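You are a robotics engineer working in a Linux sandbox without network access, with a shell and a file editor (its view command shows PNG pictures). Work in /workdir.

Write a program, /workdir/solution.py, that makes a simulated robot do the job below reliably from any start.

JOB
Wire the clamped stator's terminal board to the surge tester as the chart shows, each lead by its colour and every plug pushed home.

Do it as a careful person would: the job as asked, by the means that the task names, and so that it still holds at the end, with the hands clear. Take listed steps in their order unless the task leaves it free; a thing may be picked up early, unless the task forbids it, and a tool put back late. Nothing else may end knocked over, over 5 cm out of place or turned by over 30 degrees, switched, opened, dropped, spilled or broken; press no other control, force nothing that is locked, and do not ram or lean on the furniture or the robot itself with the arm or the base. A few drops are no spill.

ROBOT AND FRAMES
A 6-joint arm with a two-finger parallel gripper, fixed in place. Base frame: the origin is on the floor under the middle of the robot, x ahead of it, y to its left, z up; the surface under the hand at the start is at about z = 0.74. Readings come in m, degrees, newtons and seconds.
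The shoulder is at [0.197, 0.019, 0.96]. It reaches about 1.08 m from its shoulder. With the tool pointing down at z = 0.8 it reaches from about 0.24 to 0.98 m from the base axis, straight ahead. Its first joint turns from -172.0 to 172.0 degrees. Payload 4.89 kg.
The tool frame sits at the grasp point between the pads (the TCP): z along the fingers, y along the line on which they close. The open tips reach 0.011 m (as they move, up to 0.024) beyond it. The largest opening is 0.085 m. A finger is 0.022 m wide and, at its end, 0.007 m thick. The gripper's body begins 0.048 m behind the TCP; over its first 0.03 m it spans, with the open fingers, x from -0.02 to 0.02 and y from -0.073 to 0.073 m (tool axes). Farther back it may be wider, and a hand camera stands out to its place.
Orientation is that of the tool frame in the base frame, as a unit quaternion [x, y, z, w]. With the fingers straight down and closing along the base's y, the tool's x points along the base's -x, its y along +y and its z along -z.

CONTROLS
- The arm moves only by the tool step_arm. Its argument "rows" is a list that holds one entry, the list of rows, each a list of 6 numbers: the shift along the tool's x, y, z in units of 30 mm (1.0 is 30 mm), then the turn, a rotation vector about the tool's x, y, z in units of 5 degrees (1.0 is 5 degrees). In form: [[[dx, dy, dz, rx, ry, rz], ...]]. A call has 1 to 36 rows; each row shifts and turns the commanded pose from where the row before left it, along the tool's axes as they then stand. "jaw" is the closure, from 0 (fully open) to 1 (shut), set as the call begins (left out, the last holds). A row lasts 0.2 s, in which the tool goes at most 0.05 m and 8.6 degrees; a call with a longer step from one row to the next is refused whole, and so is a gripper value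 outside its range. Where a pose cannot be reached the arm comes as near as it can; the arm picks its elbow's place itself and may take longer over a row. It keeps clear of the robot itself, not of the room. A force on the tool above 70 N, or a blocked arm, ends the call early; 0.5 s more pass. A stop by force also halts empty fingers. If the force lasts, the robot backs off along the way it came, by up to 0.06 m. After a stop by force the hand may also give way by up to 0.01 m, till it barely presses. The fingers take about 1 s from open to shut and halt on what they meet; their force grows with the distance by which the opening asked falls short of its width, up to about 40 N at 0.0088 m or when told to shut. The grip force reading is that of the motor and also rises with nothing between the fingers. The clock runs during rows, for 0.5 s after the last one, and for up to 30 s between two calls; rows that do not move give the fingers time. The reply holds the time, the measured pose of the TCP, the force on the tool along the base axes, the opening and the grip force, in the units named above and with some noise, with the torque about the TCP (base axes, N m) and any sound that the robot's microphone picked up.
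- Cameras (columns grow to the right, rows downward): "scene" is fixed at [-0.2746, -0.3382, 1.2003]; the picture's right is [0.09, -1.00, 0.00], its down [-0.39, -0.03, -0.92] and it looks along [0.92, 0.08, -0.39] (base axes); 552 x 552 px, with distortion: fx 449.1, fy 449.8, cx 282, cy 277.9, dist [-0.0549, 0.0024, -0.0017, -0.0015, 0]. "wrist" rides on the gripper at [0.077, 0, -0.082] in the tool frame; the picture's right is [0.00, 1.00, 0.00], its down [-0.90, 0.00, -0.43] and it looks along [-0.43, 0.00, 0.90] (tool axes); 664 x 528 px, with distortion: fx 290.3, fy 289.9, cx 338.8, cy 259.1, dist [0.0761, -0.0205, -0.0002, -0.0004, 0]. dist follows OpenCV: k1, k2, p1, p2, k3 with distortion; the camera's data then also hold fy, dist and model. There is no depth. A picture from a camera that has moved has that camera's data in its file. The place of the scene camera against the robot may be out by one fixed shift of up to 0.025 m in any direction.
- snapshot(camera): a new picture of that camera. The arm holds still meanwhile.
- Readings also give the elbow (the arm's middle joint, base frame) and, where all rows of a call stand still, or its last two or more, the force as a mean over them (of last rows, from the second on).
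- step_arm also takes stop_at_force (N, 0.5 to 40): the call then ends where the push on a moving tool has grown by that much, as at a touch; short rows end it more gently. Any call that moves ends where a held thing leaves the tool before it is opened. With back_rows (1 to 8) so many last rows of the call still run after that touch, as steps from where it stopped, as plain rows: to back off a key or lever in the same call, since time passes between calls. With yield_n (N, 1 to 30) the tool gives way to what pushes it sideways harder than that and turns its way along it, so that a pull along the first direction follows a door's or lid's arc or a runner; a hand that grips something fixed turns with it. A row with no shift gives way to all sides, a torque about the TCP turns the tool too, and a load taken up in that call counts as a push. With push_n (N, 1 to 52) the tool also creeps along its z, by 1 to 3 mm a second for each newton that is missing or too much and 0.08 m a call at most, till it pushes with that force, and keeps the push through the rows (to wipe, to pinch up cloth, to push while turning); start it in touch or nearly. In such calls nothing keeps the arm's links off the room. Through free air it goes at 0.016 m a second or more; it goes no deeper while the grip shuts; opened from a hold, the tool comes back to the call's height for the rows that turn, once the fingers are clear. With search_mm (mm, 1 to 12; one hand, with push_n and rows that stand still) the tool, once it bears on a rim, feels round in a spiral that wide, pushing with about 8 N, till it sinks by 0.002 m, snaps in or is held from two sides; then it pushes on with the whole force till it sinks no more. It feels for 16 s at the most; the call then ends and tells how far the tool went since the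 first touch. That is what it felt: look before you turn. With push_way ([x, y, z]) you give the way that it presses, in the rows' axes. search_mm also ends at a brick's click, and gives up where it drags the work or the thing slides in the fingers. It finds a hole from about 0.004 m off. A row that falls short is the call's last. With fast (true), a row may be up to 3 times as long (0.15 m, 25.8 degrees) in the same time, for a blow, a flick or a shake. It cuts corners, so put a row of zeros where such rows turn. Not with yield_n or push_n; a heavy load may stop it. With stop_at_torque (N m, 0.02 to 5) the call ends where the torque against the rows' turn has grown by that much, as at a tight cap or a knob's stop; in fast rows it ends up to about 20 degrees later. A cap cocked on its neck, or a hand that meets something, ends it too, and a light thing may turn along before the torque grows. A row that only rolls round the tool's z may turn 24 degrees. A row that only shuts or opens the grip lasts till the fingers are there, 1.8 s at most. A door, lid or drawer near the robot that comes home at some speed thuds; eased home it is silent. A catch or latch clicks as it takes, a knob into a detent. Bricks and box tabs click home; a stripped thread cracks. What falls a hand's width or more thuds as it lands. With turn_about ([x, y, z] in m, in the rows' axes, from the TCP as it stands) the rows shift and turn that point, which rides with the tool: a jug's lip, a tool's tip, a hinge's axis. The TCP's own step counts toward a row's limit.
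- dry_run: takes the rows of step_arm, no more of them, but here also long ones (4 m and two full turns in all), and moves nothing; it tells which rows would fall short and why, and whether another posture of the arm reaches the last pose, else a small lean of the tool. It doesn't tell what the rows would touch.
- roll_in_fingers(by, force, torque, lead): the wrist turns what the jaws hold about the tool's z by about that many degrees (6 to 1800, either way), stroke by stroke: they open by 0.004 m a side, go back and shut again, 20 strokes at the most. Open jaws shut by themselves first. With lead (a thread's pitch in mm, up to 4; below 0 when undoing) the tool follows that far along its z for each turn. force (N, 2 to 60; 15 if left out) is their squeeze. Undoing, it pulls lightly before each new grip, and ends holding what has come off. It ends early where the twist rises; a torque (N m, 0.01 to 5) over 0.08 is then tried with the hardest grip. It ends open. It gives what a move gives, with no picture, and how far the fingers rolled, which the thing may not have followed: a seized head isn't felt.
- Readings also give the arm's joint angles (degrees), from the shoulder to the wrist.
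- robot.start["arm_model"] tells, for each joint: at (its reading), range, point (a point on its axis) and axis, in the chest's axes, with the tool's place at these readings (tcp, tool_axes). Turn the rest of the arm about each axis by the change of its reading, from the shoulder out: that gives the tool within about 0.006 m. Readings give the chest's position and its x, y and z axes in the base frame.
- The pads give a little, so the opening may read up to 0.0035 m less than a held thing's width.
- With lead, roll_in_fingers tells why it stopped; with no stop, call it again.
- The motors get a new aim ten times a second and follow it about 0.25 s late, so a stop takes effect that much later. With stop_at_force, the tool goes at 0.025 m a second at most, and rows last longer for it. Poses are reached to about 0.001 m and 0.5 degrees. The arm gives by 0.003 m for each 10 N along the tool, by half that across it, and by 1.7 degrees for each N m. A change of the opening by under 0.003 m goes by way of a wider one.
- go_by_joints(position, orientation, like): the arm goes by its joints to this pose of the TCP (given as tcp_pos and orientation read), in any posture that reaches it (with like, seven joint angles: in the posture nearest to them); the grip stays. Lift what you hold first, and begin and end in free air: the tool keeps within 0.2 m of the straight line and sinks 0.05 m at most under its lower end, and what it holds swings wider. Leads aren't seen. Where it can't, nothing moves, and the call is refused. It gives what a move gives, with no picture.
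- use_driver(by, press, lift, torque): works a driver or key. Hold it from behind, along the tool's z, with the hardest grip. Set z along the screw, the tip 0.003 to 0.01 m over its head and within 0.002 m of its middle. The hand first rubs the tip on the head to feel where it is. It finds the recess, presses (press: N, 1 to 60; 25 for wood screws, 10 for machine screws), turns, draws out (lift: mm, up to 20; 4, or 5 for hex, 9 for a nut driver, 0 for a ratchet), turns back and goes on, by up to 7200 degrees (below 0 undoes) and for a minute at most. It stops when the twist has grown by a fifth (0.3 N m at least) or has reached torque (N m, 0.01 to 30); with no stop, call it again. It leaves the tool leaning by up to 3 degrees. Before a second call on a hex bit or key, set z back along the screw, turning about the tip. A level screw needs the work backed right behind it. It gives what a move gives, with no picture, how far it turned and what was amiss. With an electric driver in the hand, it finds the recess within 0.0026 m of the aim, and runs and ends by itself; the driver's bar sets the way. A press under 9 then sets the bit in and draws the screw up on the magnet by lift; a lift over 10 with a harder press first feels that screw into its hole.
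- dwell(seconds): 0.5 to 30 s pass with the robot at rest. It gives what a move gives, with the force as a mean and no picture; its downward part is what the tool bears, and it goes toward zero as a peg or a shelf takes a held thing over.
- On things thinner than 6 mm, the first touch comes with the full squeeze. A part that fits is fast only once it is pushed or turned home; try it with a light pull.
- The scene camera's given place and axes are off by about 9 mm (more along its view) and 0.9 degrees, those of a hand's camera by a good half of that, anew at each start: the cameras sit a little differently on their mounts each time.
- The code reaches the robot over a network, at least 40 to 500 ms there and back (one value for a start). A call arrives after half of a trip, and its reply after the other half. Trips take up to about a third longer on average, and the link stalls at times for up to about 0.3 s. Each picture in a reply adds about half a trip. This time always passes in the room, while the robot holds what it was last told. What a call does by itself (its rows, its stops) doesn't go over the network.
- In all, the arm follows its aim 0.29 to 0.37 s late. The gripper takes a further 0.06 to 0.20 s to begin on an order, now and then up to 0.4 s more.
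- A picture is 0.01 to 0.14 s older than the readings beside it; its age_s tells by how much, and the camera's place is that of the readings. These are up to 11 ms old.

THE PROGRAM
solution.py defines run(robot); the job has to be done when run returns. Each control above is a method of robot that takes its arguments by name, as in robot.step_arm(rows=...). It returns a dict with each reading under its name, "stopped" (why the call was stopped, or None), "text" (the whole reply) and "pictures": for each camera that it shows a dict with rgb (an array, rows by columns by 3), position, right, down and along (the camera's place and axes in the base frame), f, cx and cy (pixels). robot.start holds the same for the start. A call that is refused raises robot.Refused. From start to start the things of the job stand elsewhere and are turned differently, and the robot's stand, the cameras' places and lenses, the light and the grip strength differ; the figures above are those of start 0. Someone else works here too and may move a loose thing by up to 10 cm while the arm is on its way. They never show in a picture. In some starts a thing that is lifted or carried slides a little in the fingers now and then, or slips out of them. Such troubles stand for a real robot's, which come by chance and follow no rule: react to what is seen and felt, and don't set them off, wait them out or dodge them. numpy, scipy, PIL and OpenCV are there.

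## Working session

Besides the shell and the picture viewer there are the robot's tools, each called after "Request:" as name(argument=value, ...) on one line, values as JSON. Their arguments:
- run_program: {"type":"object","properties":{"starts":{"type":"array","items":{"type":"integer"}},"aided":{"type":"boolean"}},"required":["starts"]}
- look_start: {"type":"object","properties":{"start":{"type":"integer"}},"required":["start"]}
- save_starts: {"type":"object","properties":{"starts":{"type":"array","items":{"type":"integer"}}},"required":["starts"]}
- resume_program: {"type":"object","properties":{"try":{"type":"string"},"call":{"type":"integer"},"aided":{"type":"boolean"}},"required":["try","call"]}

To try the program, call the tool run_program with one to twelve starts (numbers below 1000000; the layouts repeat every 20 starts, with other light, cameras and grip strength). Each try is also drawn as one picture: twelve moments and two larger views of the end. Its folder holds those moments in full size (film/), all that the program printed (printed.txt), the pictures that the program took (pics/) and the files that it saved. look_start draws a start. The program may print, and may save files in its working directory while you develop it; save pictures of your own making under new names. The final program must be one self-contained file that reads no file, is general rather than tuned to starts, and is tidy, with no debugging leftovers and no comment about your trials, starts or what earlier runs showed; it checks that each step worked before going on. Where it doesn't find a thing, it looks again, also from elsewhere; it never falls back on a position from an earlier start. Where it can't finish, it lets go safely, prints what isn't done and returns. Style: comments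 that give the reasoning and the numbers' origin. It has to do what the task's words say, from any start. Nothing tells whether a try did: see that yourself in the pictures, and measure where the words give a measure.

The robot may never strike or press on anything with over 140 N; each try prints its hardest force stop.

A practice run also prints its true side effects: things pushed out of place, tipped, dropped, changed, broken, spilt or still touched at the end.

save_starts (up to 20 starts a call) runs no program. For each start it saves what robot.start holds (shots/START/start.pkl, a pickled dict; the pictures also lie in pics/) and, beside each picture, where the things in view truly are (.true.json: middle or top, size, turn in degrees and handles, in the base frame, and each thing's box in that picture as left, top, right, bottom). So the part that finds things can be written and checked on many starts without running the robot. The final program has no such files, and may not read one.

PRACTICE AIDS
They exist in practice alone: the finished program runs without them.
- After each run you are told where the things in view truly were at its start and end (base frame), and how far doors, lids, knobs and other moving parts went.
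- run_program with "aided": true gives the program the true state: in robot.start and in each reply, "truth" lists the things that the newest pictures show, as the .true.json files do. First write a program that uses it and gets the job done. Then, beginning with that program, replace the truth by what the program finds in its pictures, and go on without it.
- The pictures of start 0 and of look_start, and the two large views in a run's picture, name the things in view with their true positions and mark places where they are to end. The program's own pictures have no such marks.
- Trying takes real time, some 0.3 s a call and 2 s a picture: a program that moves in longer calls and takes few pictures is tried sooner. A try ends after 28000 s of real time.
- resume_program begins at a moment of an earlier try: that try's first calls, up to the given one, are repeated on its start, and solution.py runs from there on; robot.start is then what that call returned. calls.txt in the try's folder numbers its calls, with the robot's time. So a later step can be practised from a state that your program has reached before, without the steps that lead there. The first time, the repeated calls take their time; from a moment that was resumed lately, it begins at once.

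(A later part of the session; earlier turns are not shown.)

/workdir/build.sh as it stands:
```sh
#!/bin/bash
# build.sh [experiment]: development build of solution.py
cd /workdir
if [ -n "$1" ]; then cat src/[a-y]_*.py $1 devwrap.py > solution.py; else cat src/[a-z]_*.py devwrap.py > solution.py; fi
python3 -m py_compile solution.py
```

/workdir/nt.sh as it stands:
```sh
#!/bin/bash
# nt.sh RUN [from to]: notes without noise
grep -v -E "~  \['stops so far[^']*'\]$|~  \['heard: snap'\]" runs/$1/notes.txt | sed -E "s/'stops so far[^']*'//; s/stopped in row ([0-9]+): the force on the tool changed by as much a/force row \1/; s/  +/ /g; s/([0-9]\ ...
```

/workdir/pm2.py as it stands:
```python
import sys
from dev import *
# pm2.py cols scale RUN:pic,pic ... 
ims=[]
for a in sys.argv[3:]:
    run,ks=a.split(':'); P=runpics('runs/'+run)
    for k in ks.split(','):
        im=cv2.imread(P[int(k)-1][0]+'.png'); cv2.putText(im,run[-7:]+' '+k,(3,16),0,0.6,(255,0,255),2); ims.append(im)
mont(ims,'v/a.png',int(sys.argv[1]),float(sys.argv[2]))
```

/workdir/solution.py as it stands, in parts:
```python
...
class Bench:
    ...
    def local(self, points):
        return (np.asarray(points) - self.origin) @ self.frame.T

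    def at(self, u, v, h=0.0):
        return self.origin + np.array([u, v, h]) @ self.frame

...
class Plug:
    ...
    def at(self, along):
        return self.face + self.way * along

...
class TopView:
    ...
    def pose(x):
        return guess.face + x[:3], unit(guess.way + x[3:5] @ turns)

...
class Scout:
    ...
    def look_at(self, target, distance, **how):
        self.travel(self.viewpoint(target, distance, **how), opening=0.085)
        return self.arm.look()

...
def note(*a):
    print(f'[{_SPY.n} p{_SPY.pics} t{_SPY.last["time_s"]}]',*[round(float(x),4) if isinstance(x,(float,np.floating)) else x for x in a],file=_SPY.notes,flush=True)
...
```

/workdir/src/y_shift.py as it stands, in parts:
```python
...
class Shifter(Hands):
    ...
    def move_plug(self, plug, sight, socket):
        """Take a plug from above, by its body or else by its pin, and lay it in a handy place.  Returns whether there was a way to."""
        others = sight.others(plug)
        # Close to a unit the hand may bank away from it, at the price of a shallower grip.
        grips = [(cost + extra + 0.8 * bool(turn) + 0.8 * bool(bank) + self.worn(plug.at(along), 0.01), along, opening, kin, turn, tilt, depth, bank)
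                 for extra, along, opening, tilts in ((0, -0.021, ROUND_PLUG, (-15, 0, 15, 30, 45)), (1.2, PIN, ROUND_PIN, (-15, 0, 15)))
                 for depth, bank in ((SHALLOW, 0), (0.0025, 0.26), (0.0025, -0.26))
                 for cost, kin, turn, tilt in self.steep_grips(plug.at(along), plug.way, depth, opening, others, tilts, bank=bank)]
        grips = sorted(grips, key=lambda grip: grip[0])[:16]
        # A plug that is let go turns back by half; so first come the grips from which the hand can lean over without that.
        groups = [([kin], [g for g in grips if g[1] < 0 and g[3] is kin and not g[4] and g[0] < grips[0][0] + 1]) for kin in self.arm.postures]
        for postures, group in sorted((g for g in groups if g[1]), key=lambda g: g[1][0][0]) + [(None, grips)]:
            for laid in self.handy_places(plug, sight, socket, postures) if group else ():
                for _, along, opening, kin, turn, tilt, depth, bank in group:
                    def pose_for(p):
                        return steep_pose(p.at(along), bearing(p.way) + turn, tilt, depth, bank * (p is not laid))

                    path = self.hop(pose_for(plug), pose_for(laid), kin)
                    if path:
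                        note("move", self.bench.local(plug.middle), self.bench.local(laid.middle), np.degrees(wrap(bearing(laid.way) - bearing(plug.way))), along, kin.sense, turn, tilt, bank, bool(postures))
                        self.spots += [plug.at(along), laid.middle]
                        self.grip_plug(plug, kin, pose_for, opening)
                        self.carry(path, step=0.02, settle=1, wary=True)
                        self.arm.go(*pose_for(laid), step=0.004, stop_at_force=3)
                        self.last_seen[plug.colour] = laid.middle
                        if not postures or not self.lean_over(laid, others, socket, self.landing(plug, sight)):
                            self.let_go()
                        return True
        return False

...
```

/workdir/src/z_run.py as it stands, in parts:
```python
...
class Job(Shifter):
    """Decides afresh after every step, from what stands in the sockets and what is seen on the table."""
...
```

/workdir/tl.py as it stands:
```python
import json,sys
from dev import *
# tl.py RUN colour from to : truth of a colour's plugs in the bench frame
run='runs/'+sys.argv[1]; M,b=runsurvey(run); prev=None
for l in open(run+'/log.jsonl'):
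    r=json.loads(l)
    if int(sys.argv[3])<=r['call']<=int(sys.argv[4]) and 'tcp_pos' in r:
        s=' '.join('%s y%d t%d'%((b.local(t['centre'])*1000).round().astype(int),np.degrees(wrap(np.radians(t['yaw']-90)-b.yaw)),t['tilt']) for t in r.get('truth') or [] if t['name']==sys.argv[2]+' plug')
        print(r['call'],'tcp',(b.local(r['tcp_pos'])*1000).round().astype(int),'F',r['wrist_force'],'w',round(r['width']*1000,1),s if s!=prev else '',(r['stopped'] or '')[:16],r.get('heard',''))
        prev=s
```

Request:
run_program(starts=[18,17], aided=true)

```text
start 18: the program ran to its end; ended at 1003 s after 273 calls; force stops 0; side effects: none; picture: runs/020_start18/film.png
truly, at the start (base frame, m): red test lead middle [0.721, 0.154, 0.744]; red plug middle [0.768, 0.021, 0.747], turned -165.0 degrees; red plug middle [0.712, 0.013, 0.748], turned -178.0 degrees; yellow test lead middle [0.344, -0.256, 0.754]; yellow plug middle [0.418, -0.369, 0.747], turned 36.0 degrees; blue test lead middle [0.697, 0.058, 0.743]; blue plug middle [0.772, -0.061, 0.747], turned -157.0 degrees; blue plug middle [0.737, -0.076, 0.747], turned -157.0 degrees; black test lead middle [0.184, -0.436, 0.743]; black plug middle [0.276, -0.542, 0.747], turned -147.0 degrees; black plug middle [0.244, -0.563, 0.747], turned -147.0 degrees; white test lead middle [0.777, 0.179, 0.744]; white plug middle [0.887, 0.097, 0.747], turned -136.0 degrees; white plug middle [0.866, 0.068, 0.747], turned -138.0 degrees; green test lead middle [0.235, -0.29, 0.743]; green plug middle [0.294, -0.418, 0.747], turned -162.0 degrees
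truly, at the end (base frame, m): red test lead middle [0.617, -0.178, 0.843]; red plug middle [0.493, -0.237, 0.793], turned 27.0 degrees; red plug middle [0.588, -0.069, 0.793], turned 104.0 degrees; yellow test lead middle [0.344, -0.256, 0.754]; blue test lead middle [0.556, -0.227, 0.841]; blue plug middle [0.431, -0.299, 0.793], turned 129.0 degrees; blue plug middle [0.525, -0.131, 0.793], turned 94.0 degrees; black test lead middle [0.184, -0.436, 0.743]; white test lead middle [0.474, -0.147, 0.791]; white plug middle [0.394, -0.215, 0.787], turned -146.0 degrees; white plug middle [0.562, -0.168, 0.793], turned 122.0 degrees; green test lead middle [0.235, -0.29, 0.743]; green plug middle [0.294, -0.418, 0.747], turned -162.0 degrees; green plug middle [0.258, -0.429, 0.747], turned -162.0 degrees
Trying again: the fingers closed to 3.9 mm, not on what they were meant for alone
Trying again: the fingers closed to 3.8 mm, not on what they were meant for alone
Trying again: the plug has slid in the fingers
Trying again: the fingers closed to 4.6 mm, not on what they were meant for alone
Trying again: the fingers closed to 0.0 mm, not on what they were meant for alone
Trying again: the plug slipped out of the fingers
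DEV TIME LIMIT

start 17: the program ran to its end; ended at 1014 s after 303 calls; force stops 0; side effects: surge lead white b is still touched; picture: runs/020_start17/film.png
truly, at the start (base frame, m): red test lead middle [0.658, -0.42, 0.743]; red plug middle [0.68, -0.558, 0.747], turned -178.0 degrees; red plug middle [0.642, -0.559, 0.747], turned -178.0 degrees; yellow test lead middle [0.146, -0.359, 0.743]; yellow plug middle [0.099, -0.493, 0.747], turned 144.0 degrees; yellow plug middle [0.067, -0.471, 0.747], turned 144.0 degrees; blue test lead middle [0.609, -0.316, 0.743]; blue plug middle [0.604, -0.456, 0.747], turned 170.0 degrees; blue plug middle [0.566, -0.45, 0.747], turned 170.0 degrees; black test lead middle [-0.069, -0.452, 0.743]; black plug middle [-0.067, -0.592, 0.747], turned 173.0 degrees; black plug middle [-0.105, -0.588, 0.747], turned 173.0 degrees; white test lead middle [0.768, -0.45, 0.743]; white plug middle [0.788, -0.589, 0.747], turned -179.0 degrees; white plug middle [0.75, -0.589, 0.747], turned -179.0 degrees; green test lead middle [0.038, -0.465, 0.743]
truly, at the end (base frame, m): red test lead middle [0.397, -0.386, 0.859]; red plug middle [0.281, -0.466, 0.793], turned 62.0 degrees; red plug middle [0.467, -0.414, 0.793], turned 52.0 degrees; yellow test lead middle [0.146, -0.359, 0.743]; yellow plug middle [0.099, -0.493, 0.747], turned 144.0 degrees; yellow plug middle [0.067, -0.471, 0.747], turned 144.0 degrees; blue test lead middle [0.339, -0.396, 0.837]; blue plug middle [0.193, -0.466, 0.794], turned 24.0 degrees; blue plug middle [0.378, -0.415, 0.8], turned 37.0 degrees; black test lead middle [-0.069, -0.452, 0.743]; black plug middle [-0.067, -0.592, 0.747], turned 173.0 degrees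; black plug middle [-0.105, -0.588, 0.747], turned 173.0 degrees; white test lead middle [0.445, -0.524, 0.864]; white plug middle [0.54, -0.441, 0.748], turned -159.0 degrees; white plug middle [0.378, -0.466, 0.932], turned 148.0 degrees; green test lead middle [0.038, -0.465, 0.743]
Trying again: the plug has slid in the fingers
Trying again: the plug has slid in the fingers
Trying again: the plug slipped out of the fingers
DEV TIME LIMIT
```

```bash
cd /workdir; for s in 18 17; do ./nt.sh 020_start$s | grep -E " (move|lean|caged|held|trouble|flat|draw|haul|lift|rake|plan) " | cut -c1-150; done
```

```text
[19 p9 t54.3] move [0.073 0.430 0.007] [0.03 0.42 0.007] 2.928 -0.021 1 0 0.261 0 True
[31 p10 t95.5] lean 0.013 0.014 0.014 0.2 0.014 True 14.978 35.0 [-0.791 -0.347 -0.103] [ 0.25 -0.11 0.36]
[32 p10 t96.8] trouble the fingers closed to 3.9 mm, not on what they were meant for alone
[36 p11 t102.4] move [0.084 0.238 0.007] [-0. 0.24 0.007] 3.985 -0.021 1 0 0.261 0 True
[45 p12 t133.4] lean 0.014 0.014 0.014 0.5 0.013 True 15.186 30.0 [-0.534 0.136 -0.353] [ 0.05 -0.12 0.38]
[46 p12 t134.7] trouble the fingers closed to 3.8 mm, not on what they were meant for alone
[52 p14 t150.2] plan -1 30.0 50.0 [0.047 0.217 0.007]
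[59 p15 t181.2] lift [0.18 0.36 0.007] True
[64 p17 t254.0] held [0.003 0. 0.037] [ 0.503 -0. 0.864] -1.718 -0.4 0.1
[70 p17 t267.3] flat 0.0 [-0.29 0.31 0.04]
[76 p18 t283.4] move [-0.032 0.375 0.007] [-0.06 0.36 0.007] -7.518 -0.021 -1 0 0.261 0 True
[85 p19 t308.3] lean 0.013 0.014 0.014 8.2 0.014 True 15.0 30.0 [-0.498 0.29 0.546] [ 0.13 -0.07 0.35]
[87 p20 t309.4] caged 7.448 7.1
[91 p22 t340.7] held [0.004 0. 0.038 ] [0.504 0. 0.863] 7.448 6.7 -0.4
[97 p22 t353.5] flat 0.0 [1.27 2.12 0.09]
[105 p24 t376.3] plan -1 35.0 70.0 [0.073 0.423 0.007]
[114 p27 t417.5] held [ 0.006 -0. 0.037] [0.572 0. 0.819] 1.145 -0.3 -0.3
[120 p27 t432.6] flat 0.1 [-0.69 -2.75 -2.6 ]
[126 p28 t448.4] move [-0.051 0.245 0.007] [-0. 0.24 0.007] 7.425 -0.021 1 0 0.261 0 True
[137 p29 t485.8] lean 0.014 0.014 0.015 1.0 0.014 True 15.0 30.0 [ 0.611 0.058 -0.253] [ 0.04 -0.3 0.43]
[139 p30 t487.0] caged -1.145 3.9
[143 p32 t495.5] held [0.004 0. 0.037] [ 0.497 -0. 0.867] 0.0 2.5 -0.1
[148 p32 t509.2] flat 0.2 [ 2.06 -0.14 -1.18]
[154 p33 t523.9] move [0.085 0.288 0.007] [0.03 0.3 0.007] -14.611 -0.021 1 0 0.261 0 True
[163 p34 t553.9] lean 0.013 0.014 0.015 3.0 0.014 True 15.0 35.0 [-0.206 -0.429 0.296] [ 0.15 -0.05 0.18]
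[165 p35 t555.6] caged 8.594 7.0
[170 p37 t586.2] held [ 0.006 -0. 0.037] [0.577 0. 0.816] 6.875 7.0 -0.5
[176 p37 t601.2] flat 0.0 [-0.24 -2.73 -1.63]
[182 p38 t619.2] move [-0.026 0.350 0.007] [-0.09 0.33 0.007] -12.978 -0.021 1 0 0.261 0 True
[192 p39 t664.0] lean 0.014 0.015 0.015 6.8 0.015 True 15.392 35.0 [-0.250 -0.362 0.996] [-0.94 0.01 2.33]
[194 p40 t665.7] caged 2.864 -11.2
[198 p42 t692.8] held [ 0.005 -0. 0.038] [0.570 0. 0.821] -42.398 -1.6 0.1
[199 p42 t713.2] ~ stopped in row 20: the held thing left the tool; the command []
[199 p42 t713.2] trouble the plug has slid in the fingers
[207 p44 t737.5] move [0.069 0.252 0.007] [0.09 0.27 0.007] 166.659 -0.021 1 0 0.261 0 True
[218 p45 t780.0] ~ stopped in row 4: the held thing left the tool; the commande []
[218 p45 t780.0] lean 0.013 0.014 0.015 3.3 0.014 False 15.0 30.0 [-2.027 -2.563 7.546] [-0.3 2. 2.4]
[219 p45 t781.6] trouble the fingers closed to 4.6 mm, not on what they were meant for alone
[225 p47 t797.1] draw 44 [-0.096 0.168 0.002 ] [ 0.004 -0.049 0. ] [-0.005 0.279 0.007] 1 0 0.0 1.0
[233 p48 t823.7] trouble the fingers closed to 0.0 mm, not on what they were meant for alone
[241 p50 t854.7] move [0.070 0.239 0.007] [0.03 0.24 0.007] 156.328 -0.021 1 0 0.261 0 True
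[251 p51 t893.3] ~ stopped in row 5: the held thing left the tool; the commande []
[251 p51 t893.3] lean 0.014 0.015 0.016 3.4 0.014 False 15.0 30.0 [-2.672 -4.326 6.846] [0.1 0.8 0.8]
[253 p52 t895.2] caged -13.751 14.9
[254 p52 t921.7] trouble the plug slipped out of the fingers
[17 p8 t47.3] move [0.004 0.236 0.007] [0.03 0.33 0.007] 10.123 -0.021 -1 0 0.523 0 True
[26 p9 t76.6] lean 0.013 0.014 0.015 7.7 0.015 False 29.920 30.0 [-0.320 0.392 2.757] [-1.18 -1.01 5.76]
[28 p10 t77.8] caged -2.291 -2.5
[32 p12 t86.8] held [ 0.001 -0. 0.039] [ 0.500 -0. 0.865] 0.573 -0.4 0.2
[38 p12 t100.2] flat 0.2 [-0.52 0.46 -2.78]
[44 p13 t116.9] move [0.002 0.278 0.007] [-0.03 0.27 0.007] -15.922 -0.021 -1 0 0.261 0 True
[53 p14 t143.6] lean 0.014 0.014 0.015 3.6 0.014 True 14.856 30.0 [-0.425 -0.125 -0.142] [ 0.03 -0.43 0.03]
[55 p15 t145.0] caged 10.886 9.8
[59 p17 t172.7] held [ 0.004 -0. 0.037] [0.500 0. 0.866 ] 8.594 10.1 0.2
[80 p19 t212.6] held [0.013 0.000 0.043] [0.623 0. 0.781] 9.740 0.0 -0.6
[86 p19 t226.2] flat 0.1 [-0.27 -0.33 -3.48]
[92 p20 t244.0] move [0.114 0.312 0.007] [-0. 0.3 0.007] -1.893 -0.021 1 0 0.261 0 True
[104 p21 t288.9] lean 0.013 0.014 0.014 12.4 0.014 True 14.793 35.0 [-0.311 0.646 -0.092] [-0.04 -0.02 0.68]
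[106 p22 t290.1] caged 9.740 11.5
[110 p24 t310.5] held [ 0.006 -0. 0.037] [ 0.573 -0. 0.819] 11.459 10.9 0.3
[129 p26 t351.6] held [0.017 0.000 0.042] [0.724 0. 0.689] 10.313 -1.0 2.1
[130 p26 t369.7] trouble the plug has slid in the fingers
[138 p28 t384.9] plan 1 40.0 20.0 [0.049 0.298 0.007]
[148 p31 t418.9] held [ 0.008 -0. 0.037] [ 0.640 -0. 0.768 ] -0.0 0.7 -0.1
[154 p31 t434.4] flat 0.1 [ 0.48 -0.14 -2.67]
[160 p32 t450.8] move [0.052 0.334 0.007] [0.03 0.36 0.007] -1.636 -0.021 -1 0 0.523 0 True
[171 p33 t487.9] lean 0.014 0.014 0.014 2.9 0.014 True 30.050 30.0 [-0.035 0.055 1.557] [ 0.5 -0.4 2.63]
[173 p34 t489.3] caged -1.145 7.4
[177 p36 t520.5] held [ 0.002 -0. 0.038] [0.498 0. 0.866] -0.573 8.0 0.2
[183 p36 t535.4] flat 0.0 [ 1.77 -3.59 0.49]
[189 p37 t552.2] move [0.144 0.420 0.007] [0.15 0.39 0.007] -17.942 -0.021 1 0 0.261 0 True
[201 p38 t592.0] lean 0.013 0.014 0.014 7.1 0.014 True 15.0 35.0 [-0.148 0.863 -0.192] [-0.01 0.26 0.67]
[203 p39 t593.2] caged 14.896 6.7
[207 p41 t602.5] held [ 0.006 -0. 0.037] [0.573 0. 0.819] 17.188 5.9 0.8
[208 p41 t629.0] trouble the plug has slid in the fingers
[215 p43 t644.5] plan -1 35.0 70.0 [0.168 0.434 0.007]
[226 p46 t705.4] held [ 0.006 -0. 0.036] [0.578 0. 0.815] 1.145 -0.0 0.0
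[232 p46 t721.0] flat 0.1 [ 0.13 -0.13 -2.37]
[238 p47 t737.0] move [0.015 0.273 0.007] [0. 0.33 0.007] -29.643 -0.021 -1 0 0.523 0 True
[248 p48 t765.3] lean 0.014 0.015 0.015 29.9 0.014 True 30.0 30.0 [-0.565 0.597 0.757] [-0.36 -0.3 1.44]
[250 p49 t766.6] caged 0.0 -2.3
[251 p49 t793.7] trouble the plug slipped out of the fingers
[277 p61 t894.1] == white white haul 0 1
[277 p61 t894.1] haul white -1 [0.005 0.27 0.022] 0.0
[294 p63 t968.2] plan 1 30.0 20.0 [-0.180 0.051 0.007]
```

```bash
cd /workdir && sed -i 's/((0, -0.021, ROUND_PLUG/((0, -BODY \/ 2, ROUND_PLUG/' src/y_shift.py; rm -rf src_tmp; ./nt.sh 020_start17 248 310 | cut -c1-170; python3 tl.py 020_start17 blue 225 310 | tail -32
```

```text
[248 p48 t765.3] lean 0.014 0.015 0.015 29.9 0.014 True 30.0 30.0 [-0.565 0.597 0.757] [-0.36 -0.3 1.44]
[249 p48 t766.6] grip 0.014 [-0.14 0.08 0.73]
[250 p49 t766.6] caged 0.0 -2.3
[251 p49 t793.7] trouble the plug slipped out of the fingers
[252 p49 t795.1] ~ ['heard: thud']
[277 p61 t894.1] == white white haul 0 1
[277 p61 t894.1] haul white -1 [0.005 0.27 0.022] 0.0
[282 p61 t919.5] grip 0.014 [-0.11 -0.06 0.35]
[283 p61 t922.5] ~ ['heard: pop']
[284 p61 t930.0] ~ force row 5 []
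[285 p61 t939.4] ~ stopped in row 11: the force on the tool changed by as much []
[287 p61 t949.0] ~ stopped in row 17: the force on the tool changed by as much []
[292 p62 t963.7] seen whi 1.00 3.8, []
[294 p63 t968.2] == white 2 connect 2 2
[294 p63 t968.2] plan 1 30.0 20.0 [-0.180 0.051 0.007]
[299 p64 t990.8] near 1.0 [-0.103 -2.511 0.303 ] 0.007
[302 p64 t997.5] grip 0.014 [0. 0.27 0.03]
[303 p64 t1014.3] end
260 tcp [-220 -149  249] F [-0.1, -0.1, 0.2] w 85.1   
262 tcp [ -76 -258  234] F [-0.5, -0.9, 0.0] w 85.1   
264 tcp [-138 -308  236] F [0.4, -0.1, 0.4] w 85.1   
266 tcp [-179 -321  131] F [0.2, 0.5, 0.9] w 85.1   
268 tcp [-241 -297  130] F [-0.6, 0.3, 0.4] w 85.1   
270 tcp [-229 -305  131] F [1.5, 0.1, 0.1] w 85.1   
272 tcp [-50 303 182] F [1.4, -0.6, 0.3] w 85.1   
274 tcp [-216  417  170] F [0.2, 0.2, 0.2] w 85.1   
276 tcp [-199  185  182] F [-0.2, 0.1, -0.4] w 85.1   
278 tcp [-24  48 184] F [0.0, -0.7, -0.4] w 24.1   
279 tcp [-25  47 136] F [0.0, 1.5, -0.6] w 24.1   
280 tcp [ 5 49 86] F [0.1, 0.8, 0.6] w 24.1 [  28 -137   53] y21 t1 [-26  49  53] y40 t0  
281 tcp [11 50 75] F [-0.4, 1.3, 1.4] w 24.1   
282 tcp [11 50 75] F [-1.0, -1.3, 0.3] w 14.8 [  28 -137   53] y21 t0 [-26  49  53] y40 t0  
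283 tcp [ 11  49 105] F [0.3, 0.7, -0.9] w 14.8   pop
284 tcp [ -1  46 264] F [-1.7, -0.2, -3.8] w 14.8 [  28 -136   53] y22 t3 [-25  49  60] y39 t2 stopped in row 5 
285 tcp [-117   98  204] F [-6.2, -4.5, -4.6] w 14.8 [  27 -135   54] y23 t7 [-29  51  60] y39 t9 stopped in row 1 
286 tcp [-117  100  111] F [0.5, 0.8, 0.0] w 14.8 [  28 -137   54] y24 t1 [-27  50  60] y37 t4  
287 tcp [-115   99   55] F [-1.2, -2.0, 1.2] w 14.8 [  28 -137   54] y24 t1 [-30  52  60] y37 t12 stopped in row 1 
288 tcp [-116  100   55] F [0.6, -0.1, -0.2] w 23.6 [  28 -137   54] y24 t1 [-27  50  60] y37 t3  
289 tcp [-116   99  105] F [-0.9, -0.1, 0.0] w 23.6 [  28 -137   54] y24 t1 [-25  48  60] y37 t3  
290 tcp [-116   99  220] F [-0.2, -0.3, -1.4] w 23.6 [  28 -137   54] y24 t1 [-25  48  60] y37 t4  
291 tcp [-54 270 250] F [0.2, -0.3, 0.6] w 85.0 [  28 -137   54] y24 t1 [-25  48  60] y37 t3  
293 tcp [-128  299  141] F [-0.1, 0.3, -1.0] w 85.0   
295 tcp [-181   98  392] F [0.9, -0.2, 0.9] w 85.0   
296 tcp [-180   97  391] F [0.1, -0.2, -0.3] w 85.0   
297 tcp [-190   85  171] F [0.8, -0.1, 0.9] w 24.6   
298 tcp [-189   86   72] F [0.0, 0.3, -0.3] w 24.6   
300 tcp [-187   85   34] F [-0.4, 0.1, 0.6] w 24.6   
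301 tcp [-186   84   23] F [0.2, 0.1, -0.7] w 24.6   
302 tcp [-186   84   23] F [0.1, 0.0, 0.2] w 14.7   
303 tcp [ 12  44 212] F [0.5, 0.0, 0.2] w 14.7   
```

```bash
cd /workdir && python3 - <<'EOF'
import json
for l in open('runs/020_start17/log.jsonl'):
    r=json.loads(l)
    if 281<=r['call']<=288:
        print(r['call'],r['time_s'],r.get('heard'),r['extra'],r['kw'],r['nrows'],r['wrist_force'],[(T['name'][:5],T['centre']) for T in r.get('truth') or [] if T['name'] in('blue plug','white plug')])
EOF
python3 pm2.py 3 0.66 020_start17:49,50,53,61,62,63; cat tl.py
```

```text
281 918.1 None [] {'stop_at_force': 7} 7 [-0.4, 1.3, 1.4] [('blue ', [0.193, -0.466, 0.793]), ('blue ', [0.379, -0.414, 0.793]), ('white', [0.379, -0.466, 0.793]), ('white', [0.264, -0.445, 0.788])]
282 919.5 None [] {'jaw': 1.0} 1 [-1.0, -1.3, 0.3] [('blue ', [0.193, -0.466, 0.793]), ('blue ', [0.379, -0.414, 0.793]), ('white', [0.379, -0.466, 0.793]), ('white', [0.264, -0.445, 0.788])]
283 922.5 pop ['heard: pop'] {} 11 [0.3, 0.7, -0.9] [('blue ', [0.193, -0.466, 0.793]), ('blue ', [0.379, -0.414, 0.793]), ('white', [0.379, -0.466, 0.823]), ('white', [0.264, -0.445, 0.788])]
284 930.0 None ["stopped in row 5: the force on the tool changed by as much as was asked; the commanded pose now lies on the row's line, as far along as the tool got"] {'stop_at_force': 12} 25 [-1.7, -0.2, -3.8] [('blue ', [0.194, -0.466, 0.793]), ('blue ', [0.379, -0.415, 0.8]), ('white', [0.375, -0.454, 0.983]), ('white', [0.271, -0.43, 0.787])]
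285 939.4 None ["stopped in row 11: the force on the tool changed by as much as was asked; the commanded pose now lies on the row's line, as far along as the tool got"] {'stop_at_force': 12} 31 [-6.2, -4.5, -4.6] [('blue ', [0.195, -0.465, 0.794]), ('blue ', [0.381, -0.411, 0.8]), ('white', [0.426, -0.34, 0.924]), ('white', [0.315, -0.27, 0.748])]
286 945.0 None [] {'stop_at_force': 3} 24 [0.5, 0.8, 0.0] [('blue ', [0.193, -0.466, 0.794]), ('blue ', [0.38, -0.413, 0.8]), ('white', [0.429, -0.34, 0.831]), ('white', [0.325, -0.287, 0.748])]
287 949.0 None ["stopped in row 17: the force on the tool changed by as much as was asked; the commanded pose now lies on the row's line, as far along as the tool got"] {'stop_at_force': 3} 23 [-1.2, -2.0, 1.2] [('blue ', [0.193, -0.466, 0.794]), ('blue ', [0.382, -0.41, 0.8]), ('white', [0.428, -0.342, 0.775]), ('white', [0.356, -0.278, 0.748])]
288 950.9 None [] {'jaw': 0.7176470588235294} 1 [0.6, -0.1, -0.2] [('blue ', [0.193, -0.466, 0.794]), ('blue ', [0.38, -0.413, 0.8]), ('white', [0.408, -0.348, 0.776]), ('white', [0.356, -0.278, 0.748])]
import json,sys
from dev import *
# tl.py RUN colour from to : truth of a colour's plugs in the bench frame
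run='runs/'+sys.argv[1]; M,b=runsurvey(run); prev=None
for l in open(run+'/log.jsonl'):
    r=json.loads(l)
    if int(sys.argv[3])<=r['call']<=int(sys.argv[4]) and 'tcp_pos' in r:
        s=' '.join('%s y%d t%d'%((b.local(t['centre'])*1000).round().astype(int),np.degrees(wrap(np.radians(t['yaw']-90)-b.yaw)),t['tilt']) for t in r.get('truth') or [] if t['name']==sys.argv[2]+' plug')
        print(r['call'],'tcp',(b.local(r['tcp_pos'])*1000).round().astype(int),'F',r['wrist_force'],'w',round(r['width']*1000,1),s if s!=prev else '',(r['stopped'] or '')[:16],r.get('heard',''))
        prev=s
```

View /workdir/v/a.png

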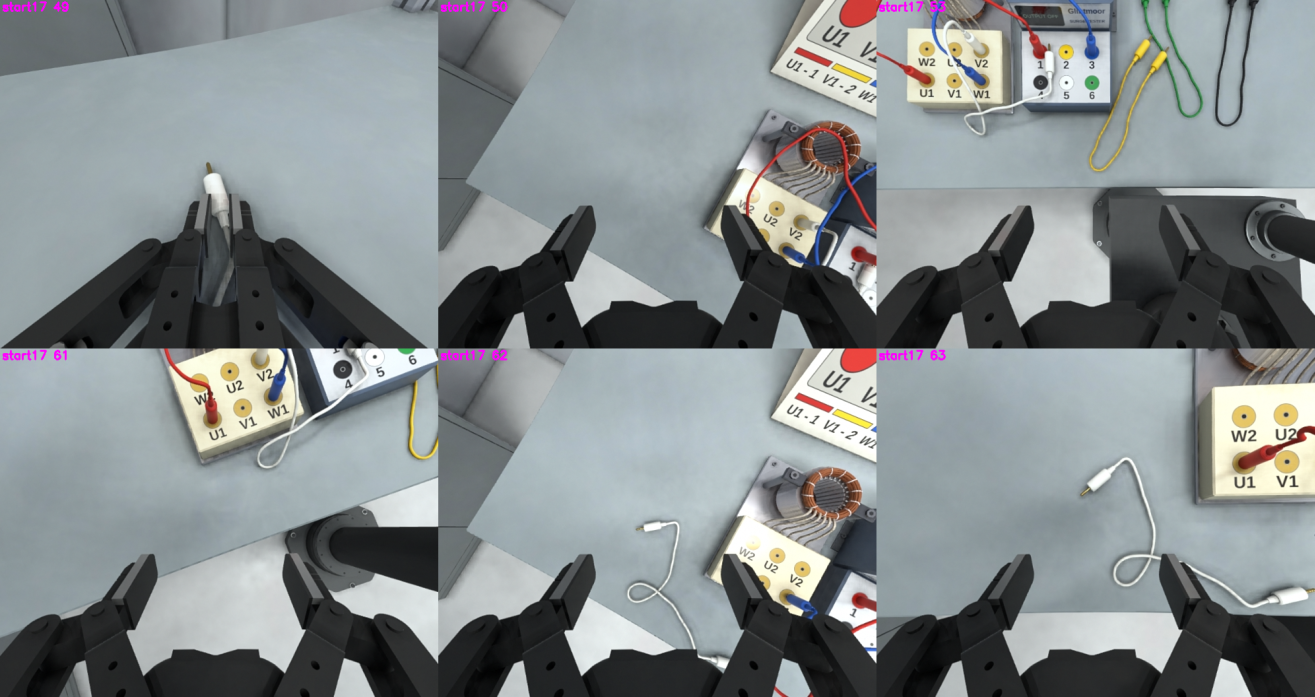

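```bash
cd /workdir && cat src/z_run.py > exp12.py; cat >> exp12.py <<'EOF'

_do=Job.do
def do(self):
    _do(self); b=self.bench
    for v,turn,lean in ((0,0,0.35),(0.093,0,0.8),(0.093,-0.6,0.8),(0.093,0.6,0.8),(0.093,-1.3,0.8),(-0.093,0,0.8),(-0.093,-0.6,0.8),(-0.093,0.6,0.8),(-0.093,1.3,0.8)):
        try:
            w=self.look_at(b.at(0,v,0.06),0.27,yaw=b.yaw+turn,lean=lean); note('view',v,turn,lean,b.local(w.pos),b.local(self.arm.pose[0]))
        except Trouble as e: note('noview',e)
Job.do=do
EOF
./build.sh exp12.py; grep -n "_LIMIT=" solution.py
```

```text
1914:_LIMIT=3200
```

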